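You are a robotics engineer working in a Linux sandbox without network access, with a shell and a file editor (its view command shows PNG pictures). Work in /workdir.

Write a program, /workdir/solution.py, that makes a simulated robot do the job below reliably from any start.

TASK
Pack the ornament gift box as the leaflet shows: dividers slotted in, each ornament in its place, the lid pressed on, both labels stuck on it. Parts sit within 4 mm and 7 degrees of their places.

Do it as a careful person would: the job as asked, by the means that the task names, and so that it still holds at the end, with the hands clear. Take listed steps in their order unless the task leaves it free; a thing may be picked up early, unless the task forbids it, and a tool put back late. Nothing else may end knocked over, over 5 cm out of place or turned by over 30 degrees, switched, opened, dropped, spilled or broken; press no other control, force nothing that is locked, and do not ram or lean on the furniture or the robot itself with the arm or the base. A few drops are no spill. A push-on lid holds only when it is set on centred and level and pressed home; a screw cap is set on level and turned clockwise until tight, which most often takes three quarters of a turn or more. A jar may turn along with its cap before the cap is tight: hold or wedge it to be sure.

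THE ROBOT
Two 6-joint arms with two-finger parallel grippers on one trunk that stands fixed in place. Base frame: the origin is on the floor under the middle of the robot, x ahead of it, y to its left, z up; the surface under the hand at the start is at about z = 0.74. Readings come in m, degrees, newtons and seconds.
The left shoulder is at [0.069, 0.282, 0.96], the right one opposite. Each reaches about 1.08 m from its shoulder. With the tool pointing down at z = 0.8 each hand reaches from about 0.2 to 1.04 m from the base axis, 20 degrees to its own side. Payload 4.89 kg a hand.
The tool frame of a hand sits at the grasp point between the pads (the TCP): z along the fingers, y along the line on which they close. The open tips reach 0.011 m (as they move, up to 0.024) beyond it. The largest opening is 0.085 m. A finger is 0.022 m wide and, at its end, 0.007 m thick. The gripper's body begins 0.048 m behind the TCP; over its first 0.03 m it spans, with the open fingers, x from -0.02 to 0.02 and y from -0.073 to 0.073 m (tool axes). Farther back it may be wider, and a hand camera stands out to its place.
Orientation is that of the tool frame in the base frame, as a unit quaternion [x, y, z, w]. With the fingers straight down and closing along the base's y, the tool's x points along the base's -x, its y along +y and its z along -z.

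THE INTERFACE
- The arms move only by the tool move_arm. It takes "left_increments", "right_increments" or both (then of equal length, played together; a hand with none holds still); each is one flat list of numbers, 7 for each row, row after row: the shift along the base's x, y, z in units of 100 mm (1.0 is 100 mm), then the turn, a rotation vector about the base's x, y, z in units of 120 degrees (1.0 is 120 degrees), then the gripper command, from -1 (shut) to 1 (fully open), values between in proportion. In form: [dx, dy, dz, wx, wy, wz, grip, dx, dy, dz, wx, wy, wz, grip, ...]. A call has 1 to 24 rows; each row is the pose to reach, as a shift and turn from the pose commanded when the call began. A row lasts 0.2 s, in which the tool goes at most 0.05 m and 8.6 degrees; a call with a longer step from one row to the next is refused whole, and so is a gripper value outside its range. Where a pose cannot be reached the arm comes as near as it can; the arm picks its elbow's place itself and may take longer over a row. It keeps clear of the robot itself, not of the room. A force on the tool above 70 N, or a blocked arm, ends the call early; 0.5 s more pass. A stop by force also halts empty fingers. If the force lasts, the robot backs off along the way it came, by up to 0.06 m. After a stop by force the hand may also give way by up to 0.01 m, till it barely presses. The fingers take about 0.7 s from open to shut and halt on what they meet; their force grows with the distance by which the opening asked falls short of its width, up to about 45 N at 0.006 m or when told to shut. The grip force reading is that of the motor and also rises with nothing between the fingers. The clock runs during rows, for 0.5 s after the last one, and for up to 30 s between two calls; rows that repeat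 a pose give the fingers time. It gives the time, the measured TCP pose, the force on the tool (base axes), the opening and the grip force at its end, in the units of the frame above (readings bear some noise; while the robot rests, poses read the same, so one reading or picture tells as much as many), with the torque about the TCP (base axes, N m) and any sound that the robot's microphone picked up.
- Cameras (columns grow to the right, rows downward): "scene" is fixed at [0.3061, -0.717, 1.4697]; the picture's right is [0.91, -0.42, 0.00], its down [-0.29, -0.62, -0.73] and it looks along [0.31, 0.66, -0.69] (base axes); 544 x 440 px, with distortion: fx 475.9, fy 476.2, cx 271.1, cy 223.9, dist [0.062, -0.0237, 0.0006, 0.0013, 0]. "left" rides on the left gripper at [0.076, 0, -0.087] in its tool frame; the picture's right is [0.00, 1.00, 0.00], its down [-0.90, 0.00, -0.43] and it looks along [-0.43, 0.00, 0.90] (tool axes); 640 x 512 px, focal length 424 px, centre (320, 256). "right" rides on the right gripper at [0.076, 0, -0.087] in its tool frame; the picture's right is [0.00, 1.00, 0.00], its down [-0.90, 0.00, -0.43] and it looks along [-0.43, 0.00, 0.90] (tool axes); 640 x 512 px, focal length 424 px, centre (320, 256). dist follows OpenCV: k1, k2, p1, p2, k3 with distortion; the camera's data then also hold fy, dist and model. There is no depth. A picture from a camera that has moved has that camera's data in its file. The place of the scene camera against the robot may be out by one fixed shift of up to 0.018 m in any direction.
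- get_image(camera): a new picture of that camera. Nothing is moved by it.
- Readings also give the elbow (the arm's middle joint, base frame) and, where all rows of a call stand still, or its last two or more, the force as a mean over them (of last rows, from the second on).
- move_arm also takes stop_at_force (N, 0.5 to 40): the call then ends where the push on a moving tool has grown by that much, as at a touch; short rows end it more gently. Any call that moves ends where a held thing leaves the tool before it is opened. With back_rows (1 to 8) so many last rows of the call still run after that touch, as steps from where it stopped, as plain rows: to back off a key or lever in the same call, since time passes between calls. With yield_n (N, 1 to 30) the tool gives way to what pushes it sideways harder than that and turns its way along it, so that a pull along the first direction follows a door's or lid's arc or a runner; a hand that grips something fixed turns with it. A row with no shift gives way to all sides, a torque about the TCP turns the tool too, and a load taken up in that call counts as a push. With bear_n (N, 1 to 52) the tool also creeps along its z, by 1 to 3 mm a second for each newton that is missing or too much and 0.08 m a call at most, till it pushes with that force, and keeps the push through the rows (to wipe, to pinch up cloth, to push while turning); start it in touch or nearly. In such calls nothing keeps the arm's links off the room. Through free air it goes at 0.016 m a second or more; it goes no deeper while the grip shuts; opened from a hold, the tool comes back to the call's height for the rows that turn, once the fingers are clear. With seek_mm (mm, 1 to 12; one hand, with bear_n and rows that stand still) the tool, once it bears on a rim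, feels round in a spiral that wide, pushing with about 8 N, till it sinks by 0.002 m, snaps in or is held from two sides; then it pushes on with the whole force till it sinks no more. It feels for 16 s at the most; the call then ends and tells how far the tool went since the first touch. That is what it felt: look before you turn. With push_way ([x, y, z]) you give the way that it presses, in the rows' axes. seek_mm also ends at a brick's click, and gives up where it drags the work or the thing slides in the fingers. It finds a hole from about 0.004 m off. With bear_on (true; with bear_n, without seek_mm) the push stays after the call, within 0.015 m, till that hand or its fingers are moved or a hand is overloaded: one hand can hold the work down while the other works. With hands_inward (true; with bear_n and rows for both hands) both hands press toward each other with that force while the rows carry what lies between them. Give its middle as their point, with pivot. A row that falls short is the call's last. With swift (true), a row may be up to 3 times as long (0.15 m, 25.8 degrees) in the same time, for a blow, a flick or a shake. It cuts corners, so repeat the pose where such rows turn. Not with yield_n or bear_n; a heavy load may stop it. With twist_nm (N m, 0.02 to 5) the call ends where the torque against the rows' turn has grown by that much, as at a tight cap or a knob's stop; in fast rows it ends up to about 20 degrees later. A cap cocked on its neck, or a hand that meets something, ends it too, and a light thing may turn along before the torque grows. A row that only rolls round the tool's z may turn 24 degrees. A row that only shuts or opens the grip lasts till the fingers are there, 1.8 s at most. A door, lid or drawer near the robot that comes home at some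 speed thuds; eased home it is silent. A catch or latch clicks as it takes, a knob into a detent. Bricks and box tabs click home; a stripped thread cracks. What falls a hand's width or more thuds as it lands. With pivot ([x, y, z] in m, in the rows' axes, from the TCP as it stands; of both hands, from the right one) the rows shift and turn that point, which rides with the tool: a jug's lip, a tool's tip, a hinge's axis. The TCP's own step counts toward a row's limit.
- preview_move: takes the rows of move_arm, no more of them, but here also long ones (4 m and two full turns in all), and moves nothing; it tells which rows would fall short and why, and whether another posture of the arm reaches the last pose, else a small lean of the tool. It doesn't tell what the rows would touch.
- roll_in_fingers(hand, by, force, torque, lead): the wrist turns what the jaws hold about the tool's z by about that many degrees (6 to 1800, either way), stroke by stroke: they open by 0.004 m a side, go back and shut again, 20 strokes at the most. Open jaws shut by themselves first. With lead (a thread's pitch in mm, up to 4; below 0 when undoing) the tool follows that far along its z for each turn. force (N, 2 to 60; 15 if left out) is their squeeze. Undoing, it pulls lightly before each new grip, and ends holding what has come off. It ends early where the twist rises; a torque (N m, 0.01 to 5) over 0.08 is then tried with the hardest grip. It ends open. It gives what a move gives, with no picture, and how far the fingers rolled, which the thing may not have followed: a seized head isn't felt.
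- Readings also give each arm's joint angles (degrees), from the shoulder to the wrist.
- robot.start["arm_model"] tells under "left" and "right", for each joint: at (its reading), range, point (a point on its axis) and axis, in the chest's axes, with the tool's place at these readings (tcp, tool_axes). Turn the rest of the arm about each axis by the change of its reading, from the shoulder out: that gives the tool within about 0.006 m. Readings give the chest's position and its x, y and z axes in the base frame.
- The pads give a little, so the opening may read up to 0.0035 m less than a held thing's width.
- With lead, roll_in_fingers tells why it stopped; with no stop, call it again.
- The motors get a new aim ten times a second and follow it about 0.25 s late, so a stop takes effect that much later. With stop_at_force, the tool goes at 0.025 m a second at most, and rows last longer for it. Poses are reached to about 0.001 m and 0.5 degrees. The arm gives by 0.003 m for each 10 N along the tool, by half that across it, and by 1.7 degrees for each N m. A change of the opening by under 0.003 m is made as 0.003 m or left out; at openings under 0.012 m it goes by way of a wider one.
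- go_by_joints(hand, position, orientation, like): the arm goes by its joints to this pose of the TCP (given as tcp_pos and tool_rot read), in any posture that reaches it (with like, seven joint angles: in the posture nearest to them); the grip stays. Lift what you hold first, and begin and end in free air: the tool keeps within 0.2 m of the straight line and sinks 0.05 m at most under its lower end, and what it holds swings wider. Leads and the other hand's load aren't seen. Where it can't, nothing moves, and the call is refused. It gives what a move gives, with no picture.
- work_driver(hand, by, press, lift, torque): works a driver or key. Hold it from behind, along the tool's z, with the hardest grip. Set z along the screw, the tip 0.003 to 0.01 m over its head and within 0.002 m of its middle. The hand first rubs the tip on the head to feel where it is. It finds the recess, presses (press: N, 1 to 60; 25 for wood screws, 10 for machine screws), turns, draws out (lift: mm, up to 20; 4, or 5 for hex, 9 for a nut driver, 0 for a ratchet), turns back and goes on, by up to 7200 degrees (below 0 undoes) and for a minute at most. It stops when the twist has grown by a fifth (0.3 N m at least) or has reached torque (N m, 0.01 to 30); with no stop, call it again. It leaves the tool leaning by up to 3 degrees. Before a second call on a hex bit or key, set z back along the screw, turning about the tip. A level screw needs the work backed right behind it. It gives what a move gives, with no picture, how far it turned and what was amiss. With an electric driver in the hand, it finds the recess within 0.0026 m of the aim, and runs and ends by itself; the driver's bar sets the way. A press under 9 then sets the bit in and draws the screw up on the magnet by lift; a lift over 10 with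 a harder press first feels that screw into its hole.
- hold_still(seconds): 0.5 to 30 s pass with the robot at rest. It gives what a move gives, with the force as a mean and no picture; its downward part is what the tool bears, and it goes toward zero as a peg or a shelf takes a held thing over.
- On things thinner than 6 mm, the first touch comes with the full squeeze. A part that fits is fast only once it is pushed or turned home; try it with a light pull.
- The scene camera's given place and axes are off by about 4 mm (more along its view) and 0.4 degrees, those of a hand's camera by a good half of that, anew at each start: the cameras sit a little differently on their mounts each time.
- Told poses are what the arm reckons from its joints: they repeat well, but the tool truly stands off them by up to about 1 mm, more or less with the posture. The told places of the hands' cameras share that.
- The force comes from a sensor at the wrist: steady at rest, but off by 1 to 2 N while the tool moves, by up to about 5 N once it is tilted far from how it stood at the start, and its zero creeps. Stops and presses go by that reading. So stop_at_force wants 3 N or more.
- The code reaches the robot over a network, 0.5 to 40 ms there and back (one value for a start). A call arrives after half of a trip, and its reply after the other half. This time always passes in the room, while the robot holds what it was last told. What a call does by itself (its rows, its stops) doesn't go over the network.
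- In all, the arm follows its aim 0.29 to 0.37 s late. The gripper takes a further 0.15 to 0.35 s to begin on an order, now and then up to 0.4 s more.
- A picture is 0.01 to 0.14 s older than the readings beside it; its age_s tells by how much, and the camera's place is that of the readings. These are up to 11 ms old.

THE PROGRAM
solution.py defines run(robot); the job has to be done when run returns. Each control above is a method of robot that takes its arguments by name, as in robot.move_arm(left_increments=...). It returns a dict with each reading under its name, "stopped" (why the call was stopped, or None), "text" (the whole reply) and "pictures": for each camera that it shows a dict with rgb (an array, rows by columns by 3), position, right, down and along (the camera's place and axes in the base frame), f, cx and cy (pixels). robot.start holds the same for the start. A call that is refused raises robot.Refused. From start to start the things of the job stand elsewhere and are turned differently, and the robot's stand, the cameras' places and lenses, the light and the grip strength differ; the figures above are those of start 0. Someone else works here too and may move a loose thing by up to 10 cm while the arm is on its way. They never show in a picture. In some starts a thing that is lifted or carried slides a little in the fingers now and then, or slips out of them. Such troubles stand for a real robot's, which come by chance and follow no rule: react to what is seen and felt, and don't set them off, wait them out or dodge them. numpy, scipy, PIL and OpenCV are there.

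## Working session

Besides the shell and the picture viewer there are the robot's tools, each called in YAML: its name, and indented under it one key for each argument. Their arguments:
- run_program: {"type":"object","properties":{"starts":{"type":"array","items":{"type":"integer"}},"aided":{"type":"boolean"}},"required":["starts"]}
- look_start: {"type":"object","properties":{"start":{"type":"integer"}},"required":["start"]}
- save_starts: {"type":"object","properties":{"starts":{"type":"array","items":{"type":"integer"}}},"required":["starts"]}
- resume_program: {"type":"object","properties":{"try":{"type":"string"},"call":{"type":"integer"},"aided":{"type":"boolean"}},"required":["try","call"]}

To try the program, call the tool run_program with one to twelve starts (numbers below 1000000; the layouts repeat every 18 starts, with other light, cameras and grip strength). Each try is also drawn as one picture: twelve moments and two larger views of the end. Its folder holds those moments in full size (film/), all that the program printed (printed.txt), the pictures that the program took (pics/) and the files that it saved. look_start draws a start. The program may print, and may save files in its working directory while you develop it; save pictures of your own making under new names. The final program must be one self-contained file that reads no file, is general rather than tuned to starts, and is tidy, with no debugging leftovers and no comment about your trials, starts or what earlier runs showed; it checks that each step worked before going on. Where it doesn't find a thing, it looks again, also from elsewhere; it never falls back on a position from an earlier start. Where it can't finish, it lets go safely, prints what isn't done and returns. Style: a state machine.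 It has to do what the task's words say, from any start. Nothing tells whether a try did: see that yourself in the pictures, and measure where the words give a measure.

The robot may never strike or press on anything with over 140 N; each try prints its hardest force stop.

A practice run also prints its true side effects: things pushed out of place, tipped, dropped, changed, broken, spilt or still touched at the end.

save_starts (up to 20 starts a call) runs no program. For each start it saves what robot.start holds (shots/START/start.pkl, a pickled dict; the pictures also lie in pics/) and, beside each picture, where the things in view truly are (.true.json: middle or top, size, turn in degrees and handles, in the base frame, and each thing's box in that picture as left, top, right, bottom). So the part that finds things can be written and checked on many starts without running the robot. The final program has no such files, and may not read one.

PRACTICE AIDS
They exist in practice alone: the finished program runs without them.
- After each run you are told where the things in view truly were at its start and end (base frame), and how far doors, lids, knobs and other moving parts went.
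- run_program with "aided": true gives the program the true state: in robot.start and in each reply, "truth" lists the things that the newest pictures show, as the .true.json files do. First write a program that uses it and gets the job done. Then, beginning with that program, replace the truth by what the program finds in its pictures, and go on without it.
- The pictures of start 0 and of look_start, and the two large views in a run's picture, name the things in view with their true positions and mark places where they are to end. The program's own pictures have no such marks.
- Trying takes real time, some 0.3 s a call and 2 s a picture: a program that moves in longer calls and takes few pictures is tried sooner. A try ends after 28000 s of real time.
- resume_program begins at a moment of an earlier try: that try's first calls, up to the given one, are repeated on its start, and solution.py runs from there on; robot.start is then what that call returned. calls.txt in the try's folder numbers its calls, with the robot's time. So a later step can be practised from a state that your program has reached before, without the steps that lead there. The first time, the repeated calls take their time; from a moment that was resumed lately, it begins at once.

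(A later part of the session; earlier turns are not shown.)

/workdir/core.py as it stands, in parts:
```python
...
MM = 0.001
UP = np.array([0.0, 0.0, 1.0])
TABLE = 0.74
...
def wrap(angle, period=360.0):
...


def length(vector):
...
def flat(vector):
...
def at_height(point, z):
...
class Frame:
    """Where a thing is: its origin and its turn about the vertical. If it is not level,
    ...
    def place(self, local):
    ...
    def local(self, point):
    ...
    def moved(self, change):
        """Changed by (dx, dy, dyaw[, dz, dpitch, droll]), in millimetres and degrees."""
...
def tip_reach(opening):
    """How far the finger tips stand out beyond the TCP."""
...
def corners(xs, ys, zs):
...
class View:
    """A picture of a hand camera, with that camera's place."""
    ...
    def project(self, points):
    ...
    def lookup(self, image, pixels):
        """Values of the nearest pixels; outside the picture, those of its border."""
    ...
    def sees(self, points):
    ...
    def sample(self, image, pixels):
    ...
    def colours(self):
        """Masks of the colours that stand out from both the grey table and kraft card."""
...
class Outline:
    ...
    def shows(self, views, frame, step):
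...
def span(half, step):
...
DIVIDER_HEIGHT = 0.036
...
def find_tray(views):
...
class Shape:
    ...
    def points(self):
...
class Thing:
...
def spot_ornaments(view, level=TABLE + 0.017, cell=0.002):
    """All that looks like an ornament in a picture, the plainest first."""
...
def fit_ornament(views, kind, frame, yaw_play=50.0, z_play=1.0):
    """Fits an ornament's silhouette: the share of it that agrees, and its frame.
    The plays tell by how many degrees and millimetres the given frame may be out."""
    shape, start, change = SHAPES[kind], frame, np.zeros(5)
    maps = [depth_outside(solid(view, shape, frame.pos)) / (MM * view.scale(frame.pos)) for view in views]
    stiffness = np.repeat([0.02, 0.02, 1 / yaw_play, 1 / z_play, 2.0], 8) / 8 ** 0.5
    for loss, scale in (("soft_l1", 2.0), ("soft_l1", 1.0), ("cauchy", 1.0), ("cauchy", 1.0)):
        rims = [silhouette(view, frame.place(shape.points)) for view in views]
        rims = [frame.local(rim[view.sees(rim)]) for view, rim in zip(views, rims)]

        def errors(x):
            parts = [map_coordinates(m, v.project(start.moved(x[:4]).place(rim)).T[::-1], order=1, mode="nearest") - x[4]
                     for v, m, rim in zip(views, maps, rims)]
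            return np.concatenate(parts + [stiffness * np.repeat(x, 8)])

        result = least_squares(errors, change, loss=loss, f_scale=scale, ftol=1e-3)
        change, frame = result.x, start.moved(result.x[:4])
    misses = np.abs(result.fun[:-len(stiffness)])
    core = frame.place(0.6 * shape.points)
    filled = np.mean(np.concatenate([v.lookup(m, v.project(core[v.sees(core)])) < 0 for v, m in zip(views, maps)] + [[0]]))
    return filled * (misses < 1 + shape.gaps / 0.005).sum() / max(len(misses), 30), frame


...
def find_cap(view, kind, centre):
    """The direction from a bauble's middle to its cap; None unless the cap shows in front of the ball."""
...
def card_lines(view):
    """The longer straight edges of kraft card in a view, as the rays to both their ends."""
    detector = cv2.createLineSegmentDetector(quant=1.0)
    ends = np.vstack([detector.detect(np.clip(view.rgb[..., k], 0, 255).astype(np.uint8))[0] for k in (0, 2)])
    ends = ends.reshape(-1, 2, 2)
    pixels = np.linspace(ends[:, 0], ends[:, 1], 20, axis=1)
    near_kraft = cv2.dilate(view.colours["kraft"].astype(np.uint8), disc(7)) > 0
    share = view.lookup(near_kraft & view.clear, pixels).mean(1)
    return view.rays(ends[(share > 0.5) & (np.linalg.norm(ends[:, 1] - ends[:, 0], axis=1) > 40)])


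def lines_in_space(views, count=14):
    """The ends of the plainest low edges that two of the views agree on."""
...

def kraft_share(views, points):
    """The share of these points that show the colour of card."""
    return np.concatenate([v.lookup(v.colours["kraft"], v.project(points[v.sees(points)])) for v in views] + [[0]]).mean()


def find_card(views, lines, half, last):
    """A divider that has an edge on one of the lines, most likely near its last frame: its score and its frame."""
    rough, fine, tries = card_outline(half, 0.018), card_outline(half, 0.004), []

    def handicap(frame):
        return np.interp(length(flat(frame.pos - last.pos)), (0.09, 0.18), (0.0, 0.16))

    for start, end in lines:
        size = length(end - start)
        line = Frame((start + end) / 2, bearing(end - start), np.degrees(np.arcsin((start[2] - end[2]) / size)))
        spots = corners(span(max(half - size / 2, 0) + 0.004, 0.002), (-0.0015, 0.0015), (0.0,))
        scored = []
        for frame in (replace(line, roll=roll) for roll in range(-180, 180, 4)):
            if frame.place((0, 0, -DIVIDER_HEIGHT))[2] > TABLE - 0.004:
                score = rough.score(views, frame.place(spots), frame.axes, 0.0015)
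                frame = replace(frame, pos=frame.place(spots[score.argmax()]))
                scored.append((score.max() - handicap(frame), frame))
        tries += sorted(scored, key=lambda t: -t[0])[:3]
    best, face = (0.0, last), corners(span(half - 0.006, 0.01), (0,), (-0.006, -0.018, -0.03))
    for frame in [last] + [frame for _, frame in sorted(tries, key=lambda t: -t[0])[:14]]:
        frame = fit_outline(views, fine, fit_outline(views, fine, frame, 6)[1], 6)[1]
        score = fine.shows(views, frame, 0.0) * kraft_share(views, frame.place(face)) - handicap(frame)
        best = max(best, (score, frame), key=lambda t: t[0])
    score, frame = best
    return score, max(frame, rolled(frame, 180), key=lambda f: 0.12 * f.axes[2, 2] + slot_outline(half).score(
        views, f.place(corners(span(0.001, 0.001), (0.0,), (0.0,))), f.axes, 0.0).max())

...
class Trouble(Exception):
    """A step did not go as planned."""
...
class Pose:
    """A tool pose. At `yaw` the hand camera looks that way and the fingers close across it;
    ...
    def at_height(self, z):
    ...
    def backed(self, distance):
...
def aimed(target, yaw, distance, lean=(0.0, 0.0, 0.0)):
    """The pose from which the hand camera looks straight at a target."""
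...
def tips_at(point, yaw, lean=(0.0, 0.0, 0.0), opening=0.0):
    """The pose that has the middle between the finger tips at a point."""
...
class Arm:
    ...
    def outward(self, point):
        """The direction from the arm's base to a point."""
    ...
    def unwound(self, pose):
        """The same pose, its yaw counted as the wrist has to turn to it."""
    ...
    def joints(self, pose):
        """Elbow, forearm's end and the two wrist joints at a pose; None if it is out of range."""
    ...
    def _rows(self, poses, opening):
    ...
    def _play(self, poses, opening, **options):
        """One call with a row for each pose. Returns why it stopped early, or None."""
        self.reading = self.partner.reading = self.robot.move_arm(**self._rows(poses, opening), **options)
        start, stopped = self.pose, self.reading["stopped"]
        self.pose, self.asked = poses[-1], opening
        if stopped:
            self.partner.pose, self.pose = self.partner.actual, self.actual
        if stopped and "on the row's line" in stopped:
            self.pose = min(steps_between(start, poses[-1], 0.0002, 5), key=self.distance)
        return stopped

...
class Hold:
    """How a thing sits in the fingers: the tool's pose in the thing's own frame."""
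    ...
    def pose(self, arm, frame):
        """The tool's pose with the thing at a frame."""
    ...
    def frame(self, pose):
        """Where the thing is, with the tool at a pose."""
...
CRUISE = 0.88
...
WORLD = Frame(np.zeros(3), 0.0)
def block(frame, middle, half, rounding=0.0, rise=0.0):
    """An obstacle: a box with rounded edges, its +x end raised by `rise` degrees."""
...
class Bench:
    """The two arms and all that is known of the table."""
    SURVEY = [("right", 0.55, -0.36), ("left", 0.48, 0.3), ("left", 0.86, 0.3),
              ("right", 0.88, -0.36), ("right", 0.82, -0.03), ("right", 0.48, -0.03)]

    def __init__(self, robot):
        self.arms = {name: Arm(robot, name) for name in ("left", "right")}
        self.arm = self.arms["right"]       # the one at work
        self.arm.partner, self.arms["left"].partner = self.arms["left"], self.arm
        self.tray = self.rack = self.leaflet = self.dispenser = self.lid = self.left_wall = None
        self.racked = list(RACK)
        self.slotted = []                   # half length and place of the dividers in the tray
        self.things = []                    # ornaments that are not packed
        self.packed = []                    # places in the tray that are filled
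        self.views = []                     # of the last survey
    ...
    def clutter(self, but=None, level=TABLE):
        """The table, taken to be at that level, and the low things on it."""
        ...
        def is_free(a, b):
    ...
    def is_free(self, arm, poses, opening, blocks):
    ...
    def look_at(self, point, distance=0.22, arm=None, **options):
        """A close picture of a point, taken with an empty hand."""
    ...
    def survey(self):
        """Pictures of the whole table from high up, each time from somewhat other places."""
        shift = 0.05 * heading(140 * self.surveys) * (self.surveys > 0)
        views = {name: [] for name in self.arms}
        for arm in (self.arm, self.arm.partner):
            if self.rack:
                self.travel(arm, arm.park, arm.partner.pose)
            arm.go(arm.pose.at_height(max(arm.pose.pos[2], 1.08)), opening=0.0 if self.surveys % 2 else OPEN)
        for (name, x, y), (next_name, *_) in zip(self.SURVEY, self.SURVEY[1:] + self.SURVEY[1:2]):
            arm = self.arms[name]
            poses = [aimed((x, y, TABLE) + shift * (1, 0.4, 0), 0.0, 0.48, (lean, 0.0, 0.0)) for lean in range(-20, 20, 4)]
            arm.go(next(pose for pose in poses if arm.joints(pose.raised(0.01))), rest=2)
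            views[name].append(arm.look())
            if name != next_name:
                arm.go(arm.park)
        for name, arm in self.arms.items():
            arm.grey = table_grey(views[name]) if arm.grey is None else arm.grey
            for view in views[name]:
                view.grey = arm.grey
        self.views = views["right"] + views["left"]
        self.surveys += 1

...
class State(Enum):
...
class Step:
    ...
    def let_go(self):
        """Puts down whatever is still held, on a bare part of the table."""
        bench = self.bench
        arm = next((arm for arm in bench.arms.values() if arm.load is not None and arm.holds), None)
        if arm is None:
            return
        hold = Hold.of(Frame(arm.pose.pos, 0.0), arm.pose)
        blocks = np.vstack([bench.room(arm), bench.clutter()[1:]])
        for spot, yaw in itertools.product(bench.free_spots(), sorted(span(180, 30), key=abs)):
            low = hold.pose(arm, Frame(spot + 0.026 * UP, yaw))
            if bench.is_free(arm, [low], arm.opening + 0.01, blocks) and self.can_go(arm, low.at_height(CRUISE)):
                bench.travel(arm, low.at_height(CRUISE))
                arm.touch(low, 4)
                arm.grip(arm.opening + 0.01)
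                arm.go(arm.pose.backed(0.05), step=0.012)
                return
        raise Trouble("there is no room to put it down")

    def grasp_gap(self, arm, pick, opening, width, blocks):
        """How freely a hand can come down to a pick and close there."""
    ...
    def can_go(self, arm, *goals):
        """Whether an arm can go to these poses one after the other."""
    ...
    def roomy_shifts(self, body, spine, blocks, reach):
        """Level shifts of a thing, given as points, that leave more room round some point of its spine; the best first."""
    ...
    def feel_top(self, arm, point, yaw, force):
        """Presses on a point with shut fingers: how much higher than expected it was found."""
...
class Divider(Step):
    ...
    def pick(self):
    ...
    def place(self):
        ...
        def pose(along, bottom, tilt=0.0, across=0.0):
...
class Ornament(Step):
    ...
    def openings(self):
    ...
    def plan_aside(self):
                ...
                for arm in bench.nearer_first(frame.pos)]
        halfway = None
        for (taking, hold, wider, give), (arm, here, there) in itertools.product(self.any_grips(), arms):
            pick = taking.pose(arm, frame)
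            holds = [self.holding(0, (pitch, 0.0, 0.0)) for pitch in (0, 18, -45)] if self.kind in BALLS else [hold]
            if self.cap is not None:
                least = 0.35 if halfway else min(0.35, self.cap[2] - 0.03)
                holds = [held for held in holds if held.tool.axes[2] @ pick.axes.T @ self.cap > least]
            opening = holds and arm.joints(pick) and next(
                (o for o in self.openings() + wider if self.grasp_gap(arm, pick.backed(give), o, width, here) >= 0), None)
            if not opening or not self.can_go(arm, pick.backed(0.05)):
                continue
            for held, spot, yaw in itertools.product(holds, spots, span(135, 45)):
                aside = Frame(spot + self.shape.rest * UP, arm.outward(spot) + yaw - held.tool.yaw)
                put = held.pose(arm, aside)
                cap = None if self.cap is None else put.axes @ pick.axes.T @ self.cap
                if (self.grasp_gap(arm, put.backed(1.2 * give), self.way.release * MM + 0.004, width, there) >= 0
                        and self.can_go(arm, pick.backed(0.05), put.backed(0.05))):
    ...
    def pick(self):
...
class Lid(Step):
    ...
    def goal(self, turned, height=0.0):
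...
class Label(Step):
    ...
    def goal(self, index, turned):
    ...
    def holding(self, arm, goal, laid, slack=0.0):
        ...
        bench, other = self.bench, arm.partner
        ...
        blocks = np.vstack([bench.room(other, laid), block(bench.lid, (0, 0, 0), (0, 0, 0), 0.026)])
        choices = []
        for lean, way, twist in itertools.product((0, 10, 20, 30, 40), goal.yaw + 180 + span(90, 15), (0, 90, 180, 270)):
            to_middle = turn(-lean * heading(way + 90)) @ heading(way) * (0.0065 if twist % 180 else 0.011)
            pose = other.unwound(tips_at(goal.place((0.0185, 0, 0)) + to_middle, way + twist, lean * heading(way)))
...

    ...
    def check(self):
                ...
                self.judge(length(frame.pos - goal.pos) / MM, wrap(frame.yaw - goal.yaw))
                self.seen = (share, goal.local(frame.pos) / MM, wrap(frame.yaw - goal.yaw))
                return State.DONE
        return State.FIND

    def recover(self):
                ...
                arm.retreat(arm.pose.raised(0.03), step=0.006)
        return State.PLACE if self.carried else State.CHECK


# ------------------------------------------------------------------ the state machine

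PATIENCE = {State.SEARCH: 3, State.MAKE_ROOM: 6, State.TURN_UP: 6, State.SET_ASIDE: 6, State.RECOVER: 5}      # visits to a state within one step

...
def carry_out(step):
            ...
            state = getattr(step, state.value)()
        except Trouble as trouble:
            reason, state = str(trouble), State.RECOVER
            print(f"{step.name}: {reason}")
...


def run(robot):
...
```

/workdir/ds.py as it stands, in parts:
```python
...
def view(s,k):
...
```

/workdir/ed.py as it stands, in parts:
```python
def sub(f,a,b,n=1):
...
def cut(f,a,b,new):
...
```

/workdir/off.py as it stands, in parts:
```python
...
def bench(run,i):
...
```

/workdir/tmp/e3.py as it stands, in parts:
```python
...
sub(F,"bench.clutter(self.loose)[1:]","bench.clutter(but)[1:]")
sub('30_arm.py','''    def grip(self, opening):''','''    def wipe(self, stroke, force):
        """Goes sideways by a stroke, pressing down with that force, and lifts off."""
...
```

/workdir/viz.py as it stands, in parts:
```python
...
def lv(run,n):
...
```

```bash
cd /workdir && cat src/10_geometry.py src/20_view.py; awk 'length>120{print FILENAME":"FNR": "$0}' src/*.py; python3 -m pyflakes core.py 2>&1 | head
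```

```text
import itertools
from collections import Counter
from contextlib import suppress
from copy import copy
from dataclasses import dataclass, replace
from enum import Enum
from functools import cached_property, lru_cache

import cv2
import numpy as np
from scipy.ndimage import map_coordinates
from scipy.optimize import least_squares
from scipy.spatial.transform import Rotation

MM = 0.001
UP = np.array([0.0, 0.0, 1.0])
TABLE = 0.74
FLOOR = TABLE + 0.004                       # inside of the tray
RIM = TABLE + 0.044
DOWNWARD = np.diag([-1.0, 1.0, -1.0])       # tool axes at yaw 0
CAMERA_AT = np.array([0.076, 0.0, -0.087])  # in tool axes
CAMERA_ALONG = np.array([-0.431, 0.0, 0.902])


# ------------------------------------------------------------------ geometry

def turn(vector):
    """Rotation matrix of a rotation vector in degrees."""
    return Rotation.from_rotvec(vector, degrees=True).as_matrix()


def spin(yaw):
    return turn([0.0, 0.0, yaw])


def heading(yaw):
    return np.array([np.cos(np.radians(yaw)), np.sin(np.radians(yaw)), 0.0])


def bearing(vector):
    return float(np.degrees(np.arctan2(vector[1], vector[0])))


def wrap(angle, period=360.0):
    return (angle + period / 2) % period - period / 2


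def length(vector):
    return float(np.linalg.norm(vector))


def flat(vector):
    return np.array([vector[0], vector[1], 0.0])


def at_height(point, z):
    return np.array([point[0], point[1], z])


@dataclass
class Frame:
    """Where a thing is: its origin and its turn about the vertical. If it is not level,
    `pitch` lowers its +x end and `roll` turns it about its x."""
    pos: np.ndarray
    yaw: float
    pitch: float = 0.0
    roll: float = 0.0

    @cached_property
    def axes(self):
        return Rotation.from_euler("ZYX", [self.yaw, self.pitch, self.roll], degrees=True).as_matrix()

    def place(self, local):
        return self.pos + np.asarray(local, float) @ self.axes.T

    def local(self, point):
        return (np.asarray(point) - self.pos) @ self.axes

    def moved(self, change):
        """Changed by (dx, dy, dyaw[, dz, dpitch, droll]), in millimetres and degrees."""
        dx, dy, dyaw, dz, dpitch, droll = np.r_[change, np.zeros(6 - len(change))]
        return Frame(self.pos + MM * np.array([dx, dy, dz]), self.yaw + dyaw, self.pitch + dpitch, self.roll + droll)


def frame_from(pos, axes):
    return Frame(np.array(pos, float), *Rotation.from_matrix(axes).as_euler("ZYX", degrees=True))


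def tip_reach(opening):
    """How far the finger tips stand out beyond the TCP."""
    return float(np.interp(opening, [0.0, 0.02, 0.035, 0.05, 0.065, 0.085],
                           [0.024, 0.0238, 0.0227, 0.0207, 0.0176, 0.011]))


def corners(xs, ys, zs):
    return np.array(list(itertools.product(xs, ys, zs)), float)


# ------------------------------------------------------------------ pictures

class View:
    """A picture of a hand camera, with that camera's place."""

    def __init__(self, picture, opening, mount, grey=None):
        self.grey = grey
        self.rgb = picture["rgb"].astype(np.float32)
        self.f = picture["f"]
        self.centre = np.array([picture["cx"], picture["cy"]])
        self.told_pos = np.array(picture["position"], float)
        axes = np.column_stack([picture["right"], picture["down"], picture["along"]])
        self.told_axes = Rotation.from_matrix(axes).as_matrix()
        self.remount(mount)
        self.clear = self._beside_fingers(opening)
        self.hidden_below = np.zeros((1, 1))        # heights, for each pixel or for all
        self.smooth = cv2.GaussianBlur(self.rgb, (0, 0), 0.7)

    def remount(self, mount):
        """Applies the camera's error on its mount: shift (mm) and turn (degrees)."""
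        self.pos = self.told_pos + self.told_axes @ mount[:3] * MM
        self.axes = self.told_axes @ turn(mount[3:])

    def _beside_fingers(self, opening):
        tool_to_camera = np.array([[0.0, 1.0, 0.0], [-0.902, 0.0, -0.431], CAMERA_ALONG])
        tip, half = tip_reach(opening), opening / 2
        pad = corners((-0.011, 0.011), (half, half + 0.013), (tip - 0.04, tip))
        links = np.vstack([corners((-0.014, 0.014), (half, half + 0.03), (tip - 0.04,)),
                           corners((-0.02, 0.02), (0.02, 0.07), (-0.07,))])
        hidden = np.zeros(self.rgb.shape[:2], np.uint8)
        for part, side in itertools.product((pad, links), (1, -1)):
            seen = (part * [1, side, 1] - CAMERA_AT) @ tool_to_camera.T
            pixels = self.centre + self.f * seen[:, :2] / seen[:, 2:]
            cv2.fillConvexPoly(hidden, cv2.convexHull(pixels.astype(np.int32)), 1)
        hidden = cv2.dilate(hidden, np.ones((25, 25), np.uint8))
        hidden[:3], hidden[-3:], hidden[:, :3], hidden[:, -3:] = 1, 1, 1, 1
        return hidden == 0

    def project(self, points):
        seen = (np.asarray(points) - self.pos) @ self.axes
        return self.centre + self.f * seen[..., :2] / np.maximum(seen[..., 2:], 1e-3)

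    def rays(self, pixels):
        offsets = (np.asarray(pixels, float) - self.centre) / self.f
        rays = np.concatenate([offsets, np.ones_like(offsets[..., :1])], -1) @ self.axes.T
        return rays / np.linalg.norm(rays, axis=-1, keepdims=True)

    def on_level(self, pixels, z):
        rays = self.rays(pixels)
        return self.pos + rays * (z - self.pos[2]) / np.minimum(rays[..., 2:], -1e-3)

    def lookup(self, image, pixels):
        """Values of the nearest pixels; outside the picture, those of its border."""
        columns = np.clip(np.rint(pixels[..., 0]), 0, image.shape[1] - 1).astype(int)
        rows = np.clip(np.rint(pixels[..., 1]), 0, image.shape[0] - 1).astype(int)
        return image[rows, columns]

    def sees(self, points):
        pixels = self.project(points)
        return self.lookup(self.clear, pixels) & (np.asarray(points)[..., 2] > self.lookup(self.hidden_below, pixels))

    def sample(self, image, pixels):
        pixels = np.asarray(pixels, np.float32)
        grid = pixels.reshape(len(pixels), -1, 2)
        values = cv2.remap(image, grid[..., 0], grid[..., 1], cv2.INTER_LINEAR,
                           borderMode=cv2.BORDER_REPLICATE)
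        return values.reshape(pixels.shape[:-1] + image.shape[2:])

    def scale(self, point):
        """Pixels to a metre at a point."""
        return self.f / ((point - self.pos) @ self.axes[:, 2])

    @cached_property
    def colours(self):
        """Masks of the colours that stand out from both the grey table and kraft card."""
        logs = np.log(self.smooth + 4) - self.grey
        warm, blue = logs[..., 0] - logs[..., 1], logs[..., 2] - logs[..., 1]
        redness, light = warm + 0.8 * blue, logs.max(-1)
        glare = (self.smooth[..., :2].min(-1) > 249) & (self.smooth[..., 2] < 248)
        return {"red": redness > 0.55,
                "brown": (redness > 0.11) & (redness <= 0.55) & (blue < -0.1),
                "gold": (redness < -0.15) & (warm > 0.06),
                "green": (redness < -0.13) & (warm <= 0.06) & (light < -0.25),
                "lime": (redness < -0.13) & (warm <= 0.06) & (light > 0.1) | glare,
                "kraft": (np.abs(redness) < 0.11) & (blue < -0.14),
                "silver": (np.abs(warm) < 0.13) & (np.abs(blue) < 0.2)}


def table_grey(views):
    """The logarithm of the bare table's colour, as one camera sees it."""
    spots = corners(np.arange(0.35, 0.95, 0.005), np.arange(-0.5, 0.55, 0.005), (TABLE,))
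    logs = np.vstack([np.log(v.lookup(v.smooth, v.project(spots[v.sees(spots)])) + 4) for v in views])
    coolness = logs[:, 2] - logs[:, 0]
    return np.median(logs[np.abs(coolness - np.percentile(coolness, 85)) < 0.08], 0)
src/27_ornaments.py:32:     "cone": Shape("gold", [(-19.5, 6), (-14.5, 13), (-6.5, 15.5), (1.5, 14), (10.5, 9), (17.5, 2)], 0.0148, True, 0.008),
src/27_ornaments.py:138:             parts = [map_coordinates(m, v.project(start.moved(x[:4]).place(rim)).T[::-1], order=1, mode="nearest") - x[4]
src/27_ornaments.py:146:     filled = np.mean(np.concatenate([v.lookup(m, v.project(core[v.sees(core)])) < 0 for v, m in zip(views, maps)] + [[0]]))
src/28_fallen.py:70:     found = found[(np.abs(found[..., 2] - TABLE - 0.045) < 0.05).all(1) & (size < 0.23) & (np.abs(run[:, 2]) < 0.7 * size)]
src/28_fallen.py:89:     return np.concatenate([v.lookup(v.colours["kraft"], v.project(points[v.sees(points)])) for v in views] + [[0]]).mean()
src/40_bench.py:103:                       for z, pull in ((CRUISE, 0), (CRUISE, 0.03), (CRUISE, 0.07), (0.95, 0), (0.95, 0.1), (1.03, 0.18))]
src/40_bench.py:179:             poses = [aimed((x, y, TABLE) + shift * (1, 0.4, 0), 0.0, 0.48, (lean, 0.0, 0.0)) for lean in range(-20, 20, 4)]
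src/40_bench.py:248:         spots = corners(np.arange(max(0.34, self.leaflet.pos[0] - 0.52), 0.85, 0.03), np.arange(-0.4, 0.4, 0.03), (TABLE,))
src/50_steps.py:142:         """Level shifts of a thing, given as points, that leave more room round some point of its spine; the best first."""
src/52_divider.py:57:         for last in [self.frame] + [Frame(self.left_at, 0.0)] * bool(length(flat(self.left_at - self.frame.pos)) > 0.08):
src/52_divider.py:117:         return next((move for _, _, move, over in sorted(moves) if self.can_go(move.arm, move.pick.backed(0.05), over)), None)
src/52_divider.py:144:             if length(giving.lean) > 20 + abs(side) / 2 or not bench.is_free(arm, [giving, giving.backed(0.06)], 0.05, blocks):
src/52_divider.py:147:             with_card = np.vstack([room] + [block(WORLD, point, (0, 0, 0), 0.022) for point in meeting.place(self.spine)])
src/52_divider.py:254:             return move.hold.pose(arm, Frame(at_height(goal.place((along, across, 0)), bottom + DIVIDER_HEIGHT), goal.yaw, tilt))
src/52_divider.py:284:         return all(-0.004 < self.feel_top(arm, self.frame.place((x, 0.0, 0.0)), yaw, 6) < 0.003 for x in (-0.035, 0.035))
src/55_ornament.py:128:         return Hold(Pose(np.array([along * MM, 0.0, 0.0]), twist, lean).backed(tip_reach(self.way.width * MM) - depth * MM))
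src/55_ornament.py:207:                 (o for o in self.openings() + wider if self.grasp_gap(arm, pick.backed(give), o, width, here) >= 0), None)
src/55_ornament.py:255:         for shift in self.roomy_shifts(frame.place(self.shape.points[::5]), spine, self.bench.clutter(self.thing), 0.021)[:12]:
src/55_ornament.py:321:             self.lying = Frame(bench.tray.place(before.local(self.lying.pos)), self.lying.yaw + bench.tray.yaw - before.yaw)
src/55_ornament.py:359:         cap = find_cap(self.bench.look_at(centre, 0.18, slant=25, yaws=goal.yaw + 180 + span(45, 15)), self.kind, centre)
src/60_lid.py:96:                         cost = abs(pick.yaw - put.yaw) + 0.5 * abs(put.yaw - arm.outward(put.pos)) + 200 * (twist % 180 == 0)
src/60_lid.py:264:         for lean, way, twist in itertools.product((0, 10, 20, 30, 40), goal.yaw + 180 + span(90, 15), (0, 90, 180, 270)):
src/60_lid.py:280:         return [arm.unwound(tips_at(goal.pos + 0.008 * UP, goal.yaw + side, opening=opening)) for opening in self.PRESSES]
src/70_run.py:5: PATIENCE = {State.SEARCH: 3, State.MAKE_ROOM: 6, State.TURN_UP: 6, State.SET_ASIDE: 6, State.RECOVER: 5}      # visits to a state within one step
python3.13: No module named pyflakes
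```

```bash
cd /workdir && cat build.sh && head -12 core.py && cat > tmp/e1.py <<'EOF'
from ed import *
sub('27_ornaments.py','''(10.5, 9), (17.5, 2)], 0.0148, True, 0.008),''','''(10.5, 9), (17.5, 2)],
                  0.0148, True, 0.008),''')
sub('27_ornaments.py','''            parts = [map_coordinates(m, v.project(start.moved(x[:4]).place(rim)).T[::-1], order=1, mode="nearest") - x[4]
''','''            moved = start.moved(x[:4])
            parts = [map_coordinates(m, v.project(moved.place(rim)).T[::-1], order=1, mode="nearest") - x[4]
''')
sub('27_ornaments.py','''    core = frame.place(0.6 * shape.points)
    filled = np.mean(np.concatenate([v.lookup(m, v.project(core[v.sees(core)])) < 0 for v, m in zip(views, maps)] + [[0]]))
''','''    filled = share_on(views, [depths < 0 for depths in maps], frame.place(0.6 * shape.points))
''')
sub('20_view.py','''def table_grey(views):''','''def share_on(views, masks, points):
    """The share of these points that the views see on their masks."""
    hits = [view.lookup(mask, view.project(points[view.sees(points)])) for view, mask in zip(views, masks)]
    return np.concatenate(hits + [[0]]).mean()


def table_grey(views):''')
cut('28_fallen.py','def kraft_share(','def find_card(','')
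sub('28_fallen.py','''        score = fine.shows(views, frame, 0.0) * kraft_share(views, frame.place(face)) - handicap(frame)
''','''        kraft = share_on(views, [view.colours["kraft"] for view in views], frame.place(face))
        score = fine.shows(views, frame, 0.0) * kraft - handicap(frame)
''')
sub('28_fallen.py','''    found = found[(np.abs(found[..., 2] - TABLE - 0.045) < 0.05).all(1) & (size < 0.23) & (np.abs(run[:, 2]) < 0.7 * size)]
''','''    is_low = (np.abs(found[..., 2] - TABLE - 0.045) < 0.05).all(1)
    found = found[is_low & (size < 0.23) & (np.abs(run[:, 2]) < 0.7 * size)]
''')
sub('40_bench.py','''                      for z, pull in ((CRUISE, 0), (CRUISE, 0.03), (CRUISE, 0.07), (0.95, 0), (0.95, 0.1), (1.03, 0.18))]
''','''                      for z, pull in self.WAYS_UP]
''')
sub('40_bench.py','''("right", 0.48, -0.03)]
''','''("right", 0.48, -0.03)]
    # Heights at which to cross the table, each with how far the hand is drawn in on the way up.
    WAYS_UP = [(CRUISE, 0), (CRUISE, 0.03), (CRUISE, 0.07), (0.95, 0), (0.95, 0.1), (1.03, 0.18)]
''')
sub('40_bench.py','''            arm = self.arms[name]
            poses = [aimed((x, y, TABLE) + shift * (1, 0.4, 0), 0.0, 0.48, (lean, 0.0, 0.0)) for lean in range(-20, 20, 4)]
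''','''            arm, target = self.arms[name], (x, y, TABLE) + shift * (1, 0.4, 0)
            poses = [aimed(target, 0.0, 0.48, (lean, 0.0, 0.0)) for lean in range(-20, 20, 4)]
''')
sub('40_bench.py','''        spots = corners(np.arange(max(0.34, self.leaflet.pos[0] - 0.52), 0.85, 0.03), np.arange(-0.4, 0.4, 0.03), (TABLE,))
''','''        nearest = max(0.34, self.leaflet.pos[0] - 0.52)
        spots = corners(np.arange(nearest, 0.85, 0.03), np.arange(-0.4, 0.4, 0.03), (TABLE,))
''')
sub('50_steps.py','''"""Level shifts of a thing, given as points, that leave more room round some point of its spine; the best first."""''','''"""Level shifts of a body of points that leave more room round some point of its spine; the best first."""''')
sub('52_divider.py','''        for last in [self.frame] + [Frame(self.left_at, 0.0)] * bool(length(flat(self.left_at - self.frame.pos)) > 0.08):
''','''        places = [self.frame]
        if length(flat(self.left_at - self.frame.pos)) > 0.08:
            places.append(Frame(self.left_at, 0.0))
        for last in places:
''')
sub('52_divider.py','''        return next((move for _, _, move, over in sorted(moves) if self.can_go(move.arm, move.pick.backed(0.05), over)), None)
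''','''        for _, _, move, over in sorted(moves):
            if self.can_go(move.arm, move.pick.backed(0.05), over):
                return move
        return None
''')
sub('52_divider.py','''            if length(giving.lean) > 20 + abs(side) / 2 or not bench.is_free(arm, [giving, giving.backed(0.06)], 0.05, blocks):
''','''            if (length(giving.lean) > 20 + abs(side) / 2
                    or not bench.is_free(arm, [giving, giving.backed(0.06)], 0.05, blocks)):
''')
sub('52_divider.py','''            with_card = np.vstack([room] + [block(WORLD, point, (0, 0, 0), 0.022) for point in meeting.place(self.spine)])
''','''            with_card = np.vstack([room] + [block(meeting, point, (0, 0, 0), 0.022) for point in self.spine])
''')
sub('52_divider.py','''            return move.hold.pose(arm, Frame(at_height(goal.place((along, across, 0)), bottom + DIVIDER_HEIGHT), goal.yaw, tilt))
''','''            top = at_height(goal.place((along, across, 0)), bottom + DIVIDER_HEIGHT)
            return move.hold.pose(arm, Frame(top, goal.yaw, tilt))
''')
sub('52_divider.py','''        return all(-0.004 < self.feel_top(arm, self.frame.place((x, 0.0, 0.0)), yaw, 6) < 0.003 for x in (-0.035, 0.035))
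''','''        points = self.frame.place(corners((-0.035, 0.035), (0,), (0,)))
        return all(-0.004 < self.feel_top(arm, point, yaw, 6) < 0.003 for point in points)
''')
sub('55_ornament.py','''        return Hold(Pose(np.array([along * MM, 0.0, 0.0]), twist, lean).backed(tip_reach(self.way.width * MM) - depth * MM))
''','''        return Hold(tips_at((along * MM, 0.0, 0.0), twist, lean, self.way.width * MM).backed(-depth * MM))
''')
sub('55_ornament.py','''            opening = holds and arm.joints(pick) and next(
                (o for o in self.openings() + wider if self.grasp_gap(arm, pick.backed(give), o, width, here) >= 0), None)
''','''            fitting = (o for o in self.openings() + wider if self.grasp_gap(arm, pick.backed(give), o, width, here) >= 0)
            opening = holds and arm.joints(pick) and next(fitting, None)
''')
sub('55_ornament.py','''        for shift in self.roomy_shifts(frame.place(self.shape.points[::5]), spine, self.bench.clutter(self.thing), 0.021)[:12]:
''','''        body = frame.place(self.shape.points[::5])
        for shift in self.roomy_shifts(body, spine, self.bench.clutter(self.thing), 0.021)[:12]:
''')
sub('55_ornament.py','''            self.lying = Frame(bench.tray.place(before.local(self.lying.pos)), self.lying.yaw + bench.tray.yaw - before.yaw)
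''','''            self.lying = Frame(bench.tray.place(before.local(self.lying.pos)),
                               self.lying.yaw + bench.tray.yaw - before.yaw)
''')
sub('55_ornament.py','''        cap = find_cap(self.bench.look_at(centre, 0.18, slant=25, yaws=goal.yaw + 180 + span(45, 15)), self.kind, centre)
''','''        view = self.bench.look_at(centre, 0.18, slant=25, yaws=goal.yaw + 180 + span(45, 15))
        cap = find_cap(view, self.kind, centre)
''')
sub('60_lid.py','''                        cost = abs(pick.yaw - put.yaw) + 0.5 * abs(put.yaw - arm.outward(put.pos)) + 200 * (twist % 180 == 0)
''','''                        turns = abs(pick.yaw - put.yaw) + 0.5 * abs(put.yaw - arm.outward(put.pos))
                        cost = turns + 200 * (twist % 180 == 0)
''')
sub('60_lid.py','''        choices = []
        for lean, way, twist in itertools.product((0, 10, 20, 30, 40), goal.yaw + 180 + span(90, 15), (0, 90, 180, 270)):
''','''        choices = []
        for lean, way, twist in itertools.product(range(0, 41, 10), goal.yaw + 180 + span(90, 15), range(0, 360, 90)):
''')
sub('60_lid.py','''        return [arm.unwound(tips_at(goal.pos + 0.008 * UP, goal.yaw + side, opening=opening)) for opening in self.PRESSES]
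''','''        return [arm.unwound(tips_at(goal.pos + 0.008 * UP, goal.yaw + side, opening=opening))
                for opening in self.PRESSES]
''')
sub('60_lid.py','''                self.seen = (share, goal.local(frame.pos) / MM, wrap(frame.yaw - goal.yaw))
''','')
sub('70_run.py','''PATIENCE = {State.SEARCH: 3, State.MAKE_ROOM: 6, State.TURN_UP: 6, State.SET_ASIDE: 6, State.RECOVER: 5}      # visits to a state within one step
''','''# How often one step may come to a state before it is given up; 10 for the other states.
PATIENCE = {State.SEARCH: 3, State.MAKE_ROOM: 6, State.TURN_UP: 6, State.SET_ASIDE: 6, State.RECOVER: 5}
''')
EOF
python3 tmp/e1.py; sh build.sh; awk 'length>120{print FILENAME":"FNR": "$0}' src/*.py; python3 -c "import core"
```

```text
cat src/*.py > core.py
import itertools
from collections import Counter
from contextlib import suppress
from copy import copy
from dataclasses import dataclass, replace
from enum import Enum
from functools import cached_property, lru_cache

import cv2
import numpy as np
from scipy.ndimage import map_coordinates
from scipy.optimize import least_squares
src/55_ornament.py:206:             fitting = (o for o in self.openings() + wider if self.grasp_gap(arm, pick.backed(give), o, width, here) >= 0)
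```

```bash
cd /workdir && cat > tmp/e1.py <<'EOF'
from ed import *
sub('55_ornament.py','''            fitting = (o for o in self.openings() + wider if self.grasp_gap(arm, pick.backed(give), o, width, here) >= 0)
''','''            fitting = (opening for opening in self.openings() + wider
                       if self.grasp_gap(arm, pick.backed(give), opening, width, here) >= 0)
''')
sub('10_geometry.py','import itertools\n','''"""Packs the ornament gift box: dividers, ornaments, lid and labels, in the leaflet's order.

Everything is found with the hand cameras, by fitting the known shapes of the parts to their pictures.
Each step of the leaflet is a small state machine (find, pick, place, check, and states that put things
right), which `carry_out` runs. Lengths are in metres and angles in degrees unless it says otherwise.
"""
import itertools
''')
sub('20_view.py','''        pixels = np.asarray(pixels, np.float32)
        grid = pixels.reshape(len(pixels), -1, 2)
        values = cv2.remap(image, grid[..., 0], grid[..., 1], cv2.INTER_LINEAR,
                           borderMode=cv2.BORDER_REPLICATE)
        return values.reshape(pixels.shape[:-1] + image.shape[2:])
''','''        """Values between the pixels."""
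        count = pixels.size // 2
        grid = np.zeros((count // 1024 + 1, 1024, 2), np.float32)
        grid.reshape(-1, 2)[:count] = pixels.reshape(-1, 2)
        values = cv2.remap(image, grid, None, cv2.INTER_LINEAR, borderMode=cv2.BORDER_REPLICATE)
        return values.reshape(-1, *image.shape[2:])[:count].reshape(pixels.shape[:-1] + image.shape[2:])
''')
sub('30_arm.py','''        self.reading = self.partner.reading = self.robot.move_arm(**self._rows(poses, opening), **options)
''','''        try:
            self.reading = self.partner.reading = self.robot.move_arm(**self._rows(poses, opening), **options)
        except self.robot.Refused as refusal:
            raise Trouble(f"a move of the {self.name} arm was refused") from refusal
''')
sub('50_steps.py','''        """Puts down whatever is still held, on a bare part of the table."""
        bench = self.bench
        arm = next((arm for arm in bench.arms.values() if arm.load is not None and arm.holds), None)
        if arm is None:
            return
''','''        for arm in self.bench.arms.values():
            if arm.load is not None and arm.holds:
                self.put_down(arm)

    def put_down(self, arm):
        """Puts what an arm holds on a bare part of the table."""
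        bench = self.bench
''')
sub('60_lid.py','''        return State.PLACE if self.carried else State.CHECK
''','''        return State.PLACE if self.carried else State.CHECK

    def let_go(self):
        if self.carried:
            self.put_down(self.move.arm)
''')
sub('70_run.py','''        except Trouble as trouble:
''','''        except (Trouble, ValueError) as trouble:        # the latter from a fit to a picture that shows too little
''')
sub('28_fallen.py','''    ends = np.vstack([detector.detect(np.clip(view.rgb[..., k], 0, 255).astype(np.uint8))[0] for k in (0, 2)])
''','''    ends = np.vstack([detector.detect(view.rgb[..., channel].astype(np.uint8))[0] for channel in (0, 2)])
''')
EOF
cp core.py tmp/core_old.py; python3 tmp/e1.py; sh sol.sh ""; awk 'length>120{print FILENAME":"FNR": "$0}' src/*.py; cat > tmp/t1.py <<'EOF'
from viz import *
import time,importlib.util
sp=importlib.util.spec_from_file_location('old','tmp/core_old.py'); old=importlib.util.module_from_spec(sp); import sys; sys.modules['old']=old; sp.loader.exec_module(old)
R='runs/088_start19'
vs=[lv(R,n) for n in (143,145,147,149)]
ov=[old.View(v.d,v.d['opening'],v.d['mount'],v.d['grey']) for v in vs]
for m,V in ((old,ov),(sys.modules['core'],vs)):
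    t=time.time(); print(m.find_tray(V),len(m.spot_ornaments(V[3])),len(m.lines_in_space(V)),time.time()-t)
print(vs[0].sample(vs[0].smooth,np.zeros((0,5,2))).shape, vs[0].sample(vs[0].smooth[...,0],np.ones((40000,2))).shape)
EOF
python3 tmp/t1.py; grep -n "except (Trouble" harness.py core.py
```

```text
(0.46008180738821164, Frame(pos=array([ 0.717, -0.037,  0.784]), yaw=88.63095331931449, pitch=0.0, roll=0.0)) 1 14 3.005265474319458
(0.46008180738821164, Frame(pos=array([ 0.717, -0.037,  0.784]), yaw=88.63095331931449, pitch=0.0, roll=0.0)) 1 14 2.872373580932617
(0, 5, 3) (40000,)
core.py:2826:        except (Trouble, ValueError) as trouble:        # the latter from a fit to a picture that shows too little
```

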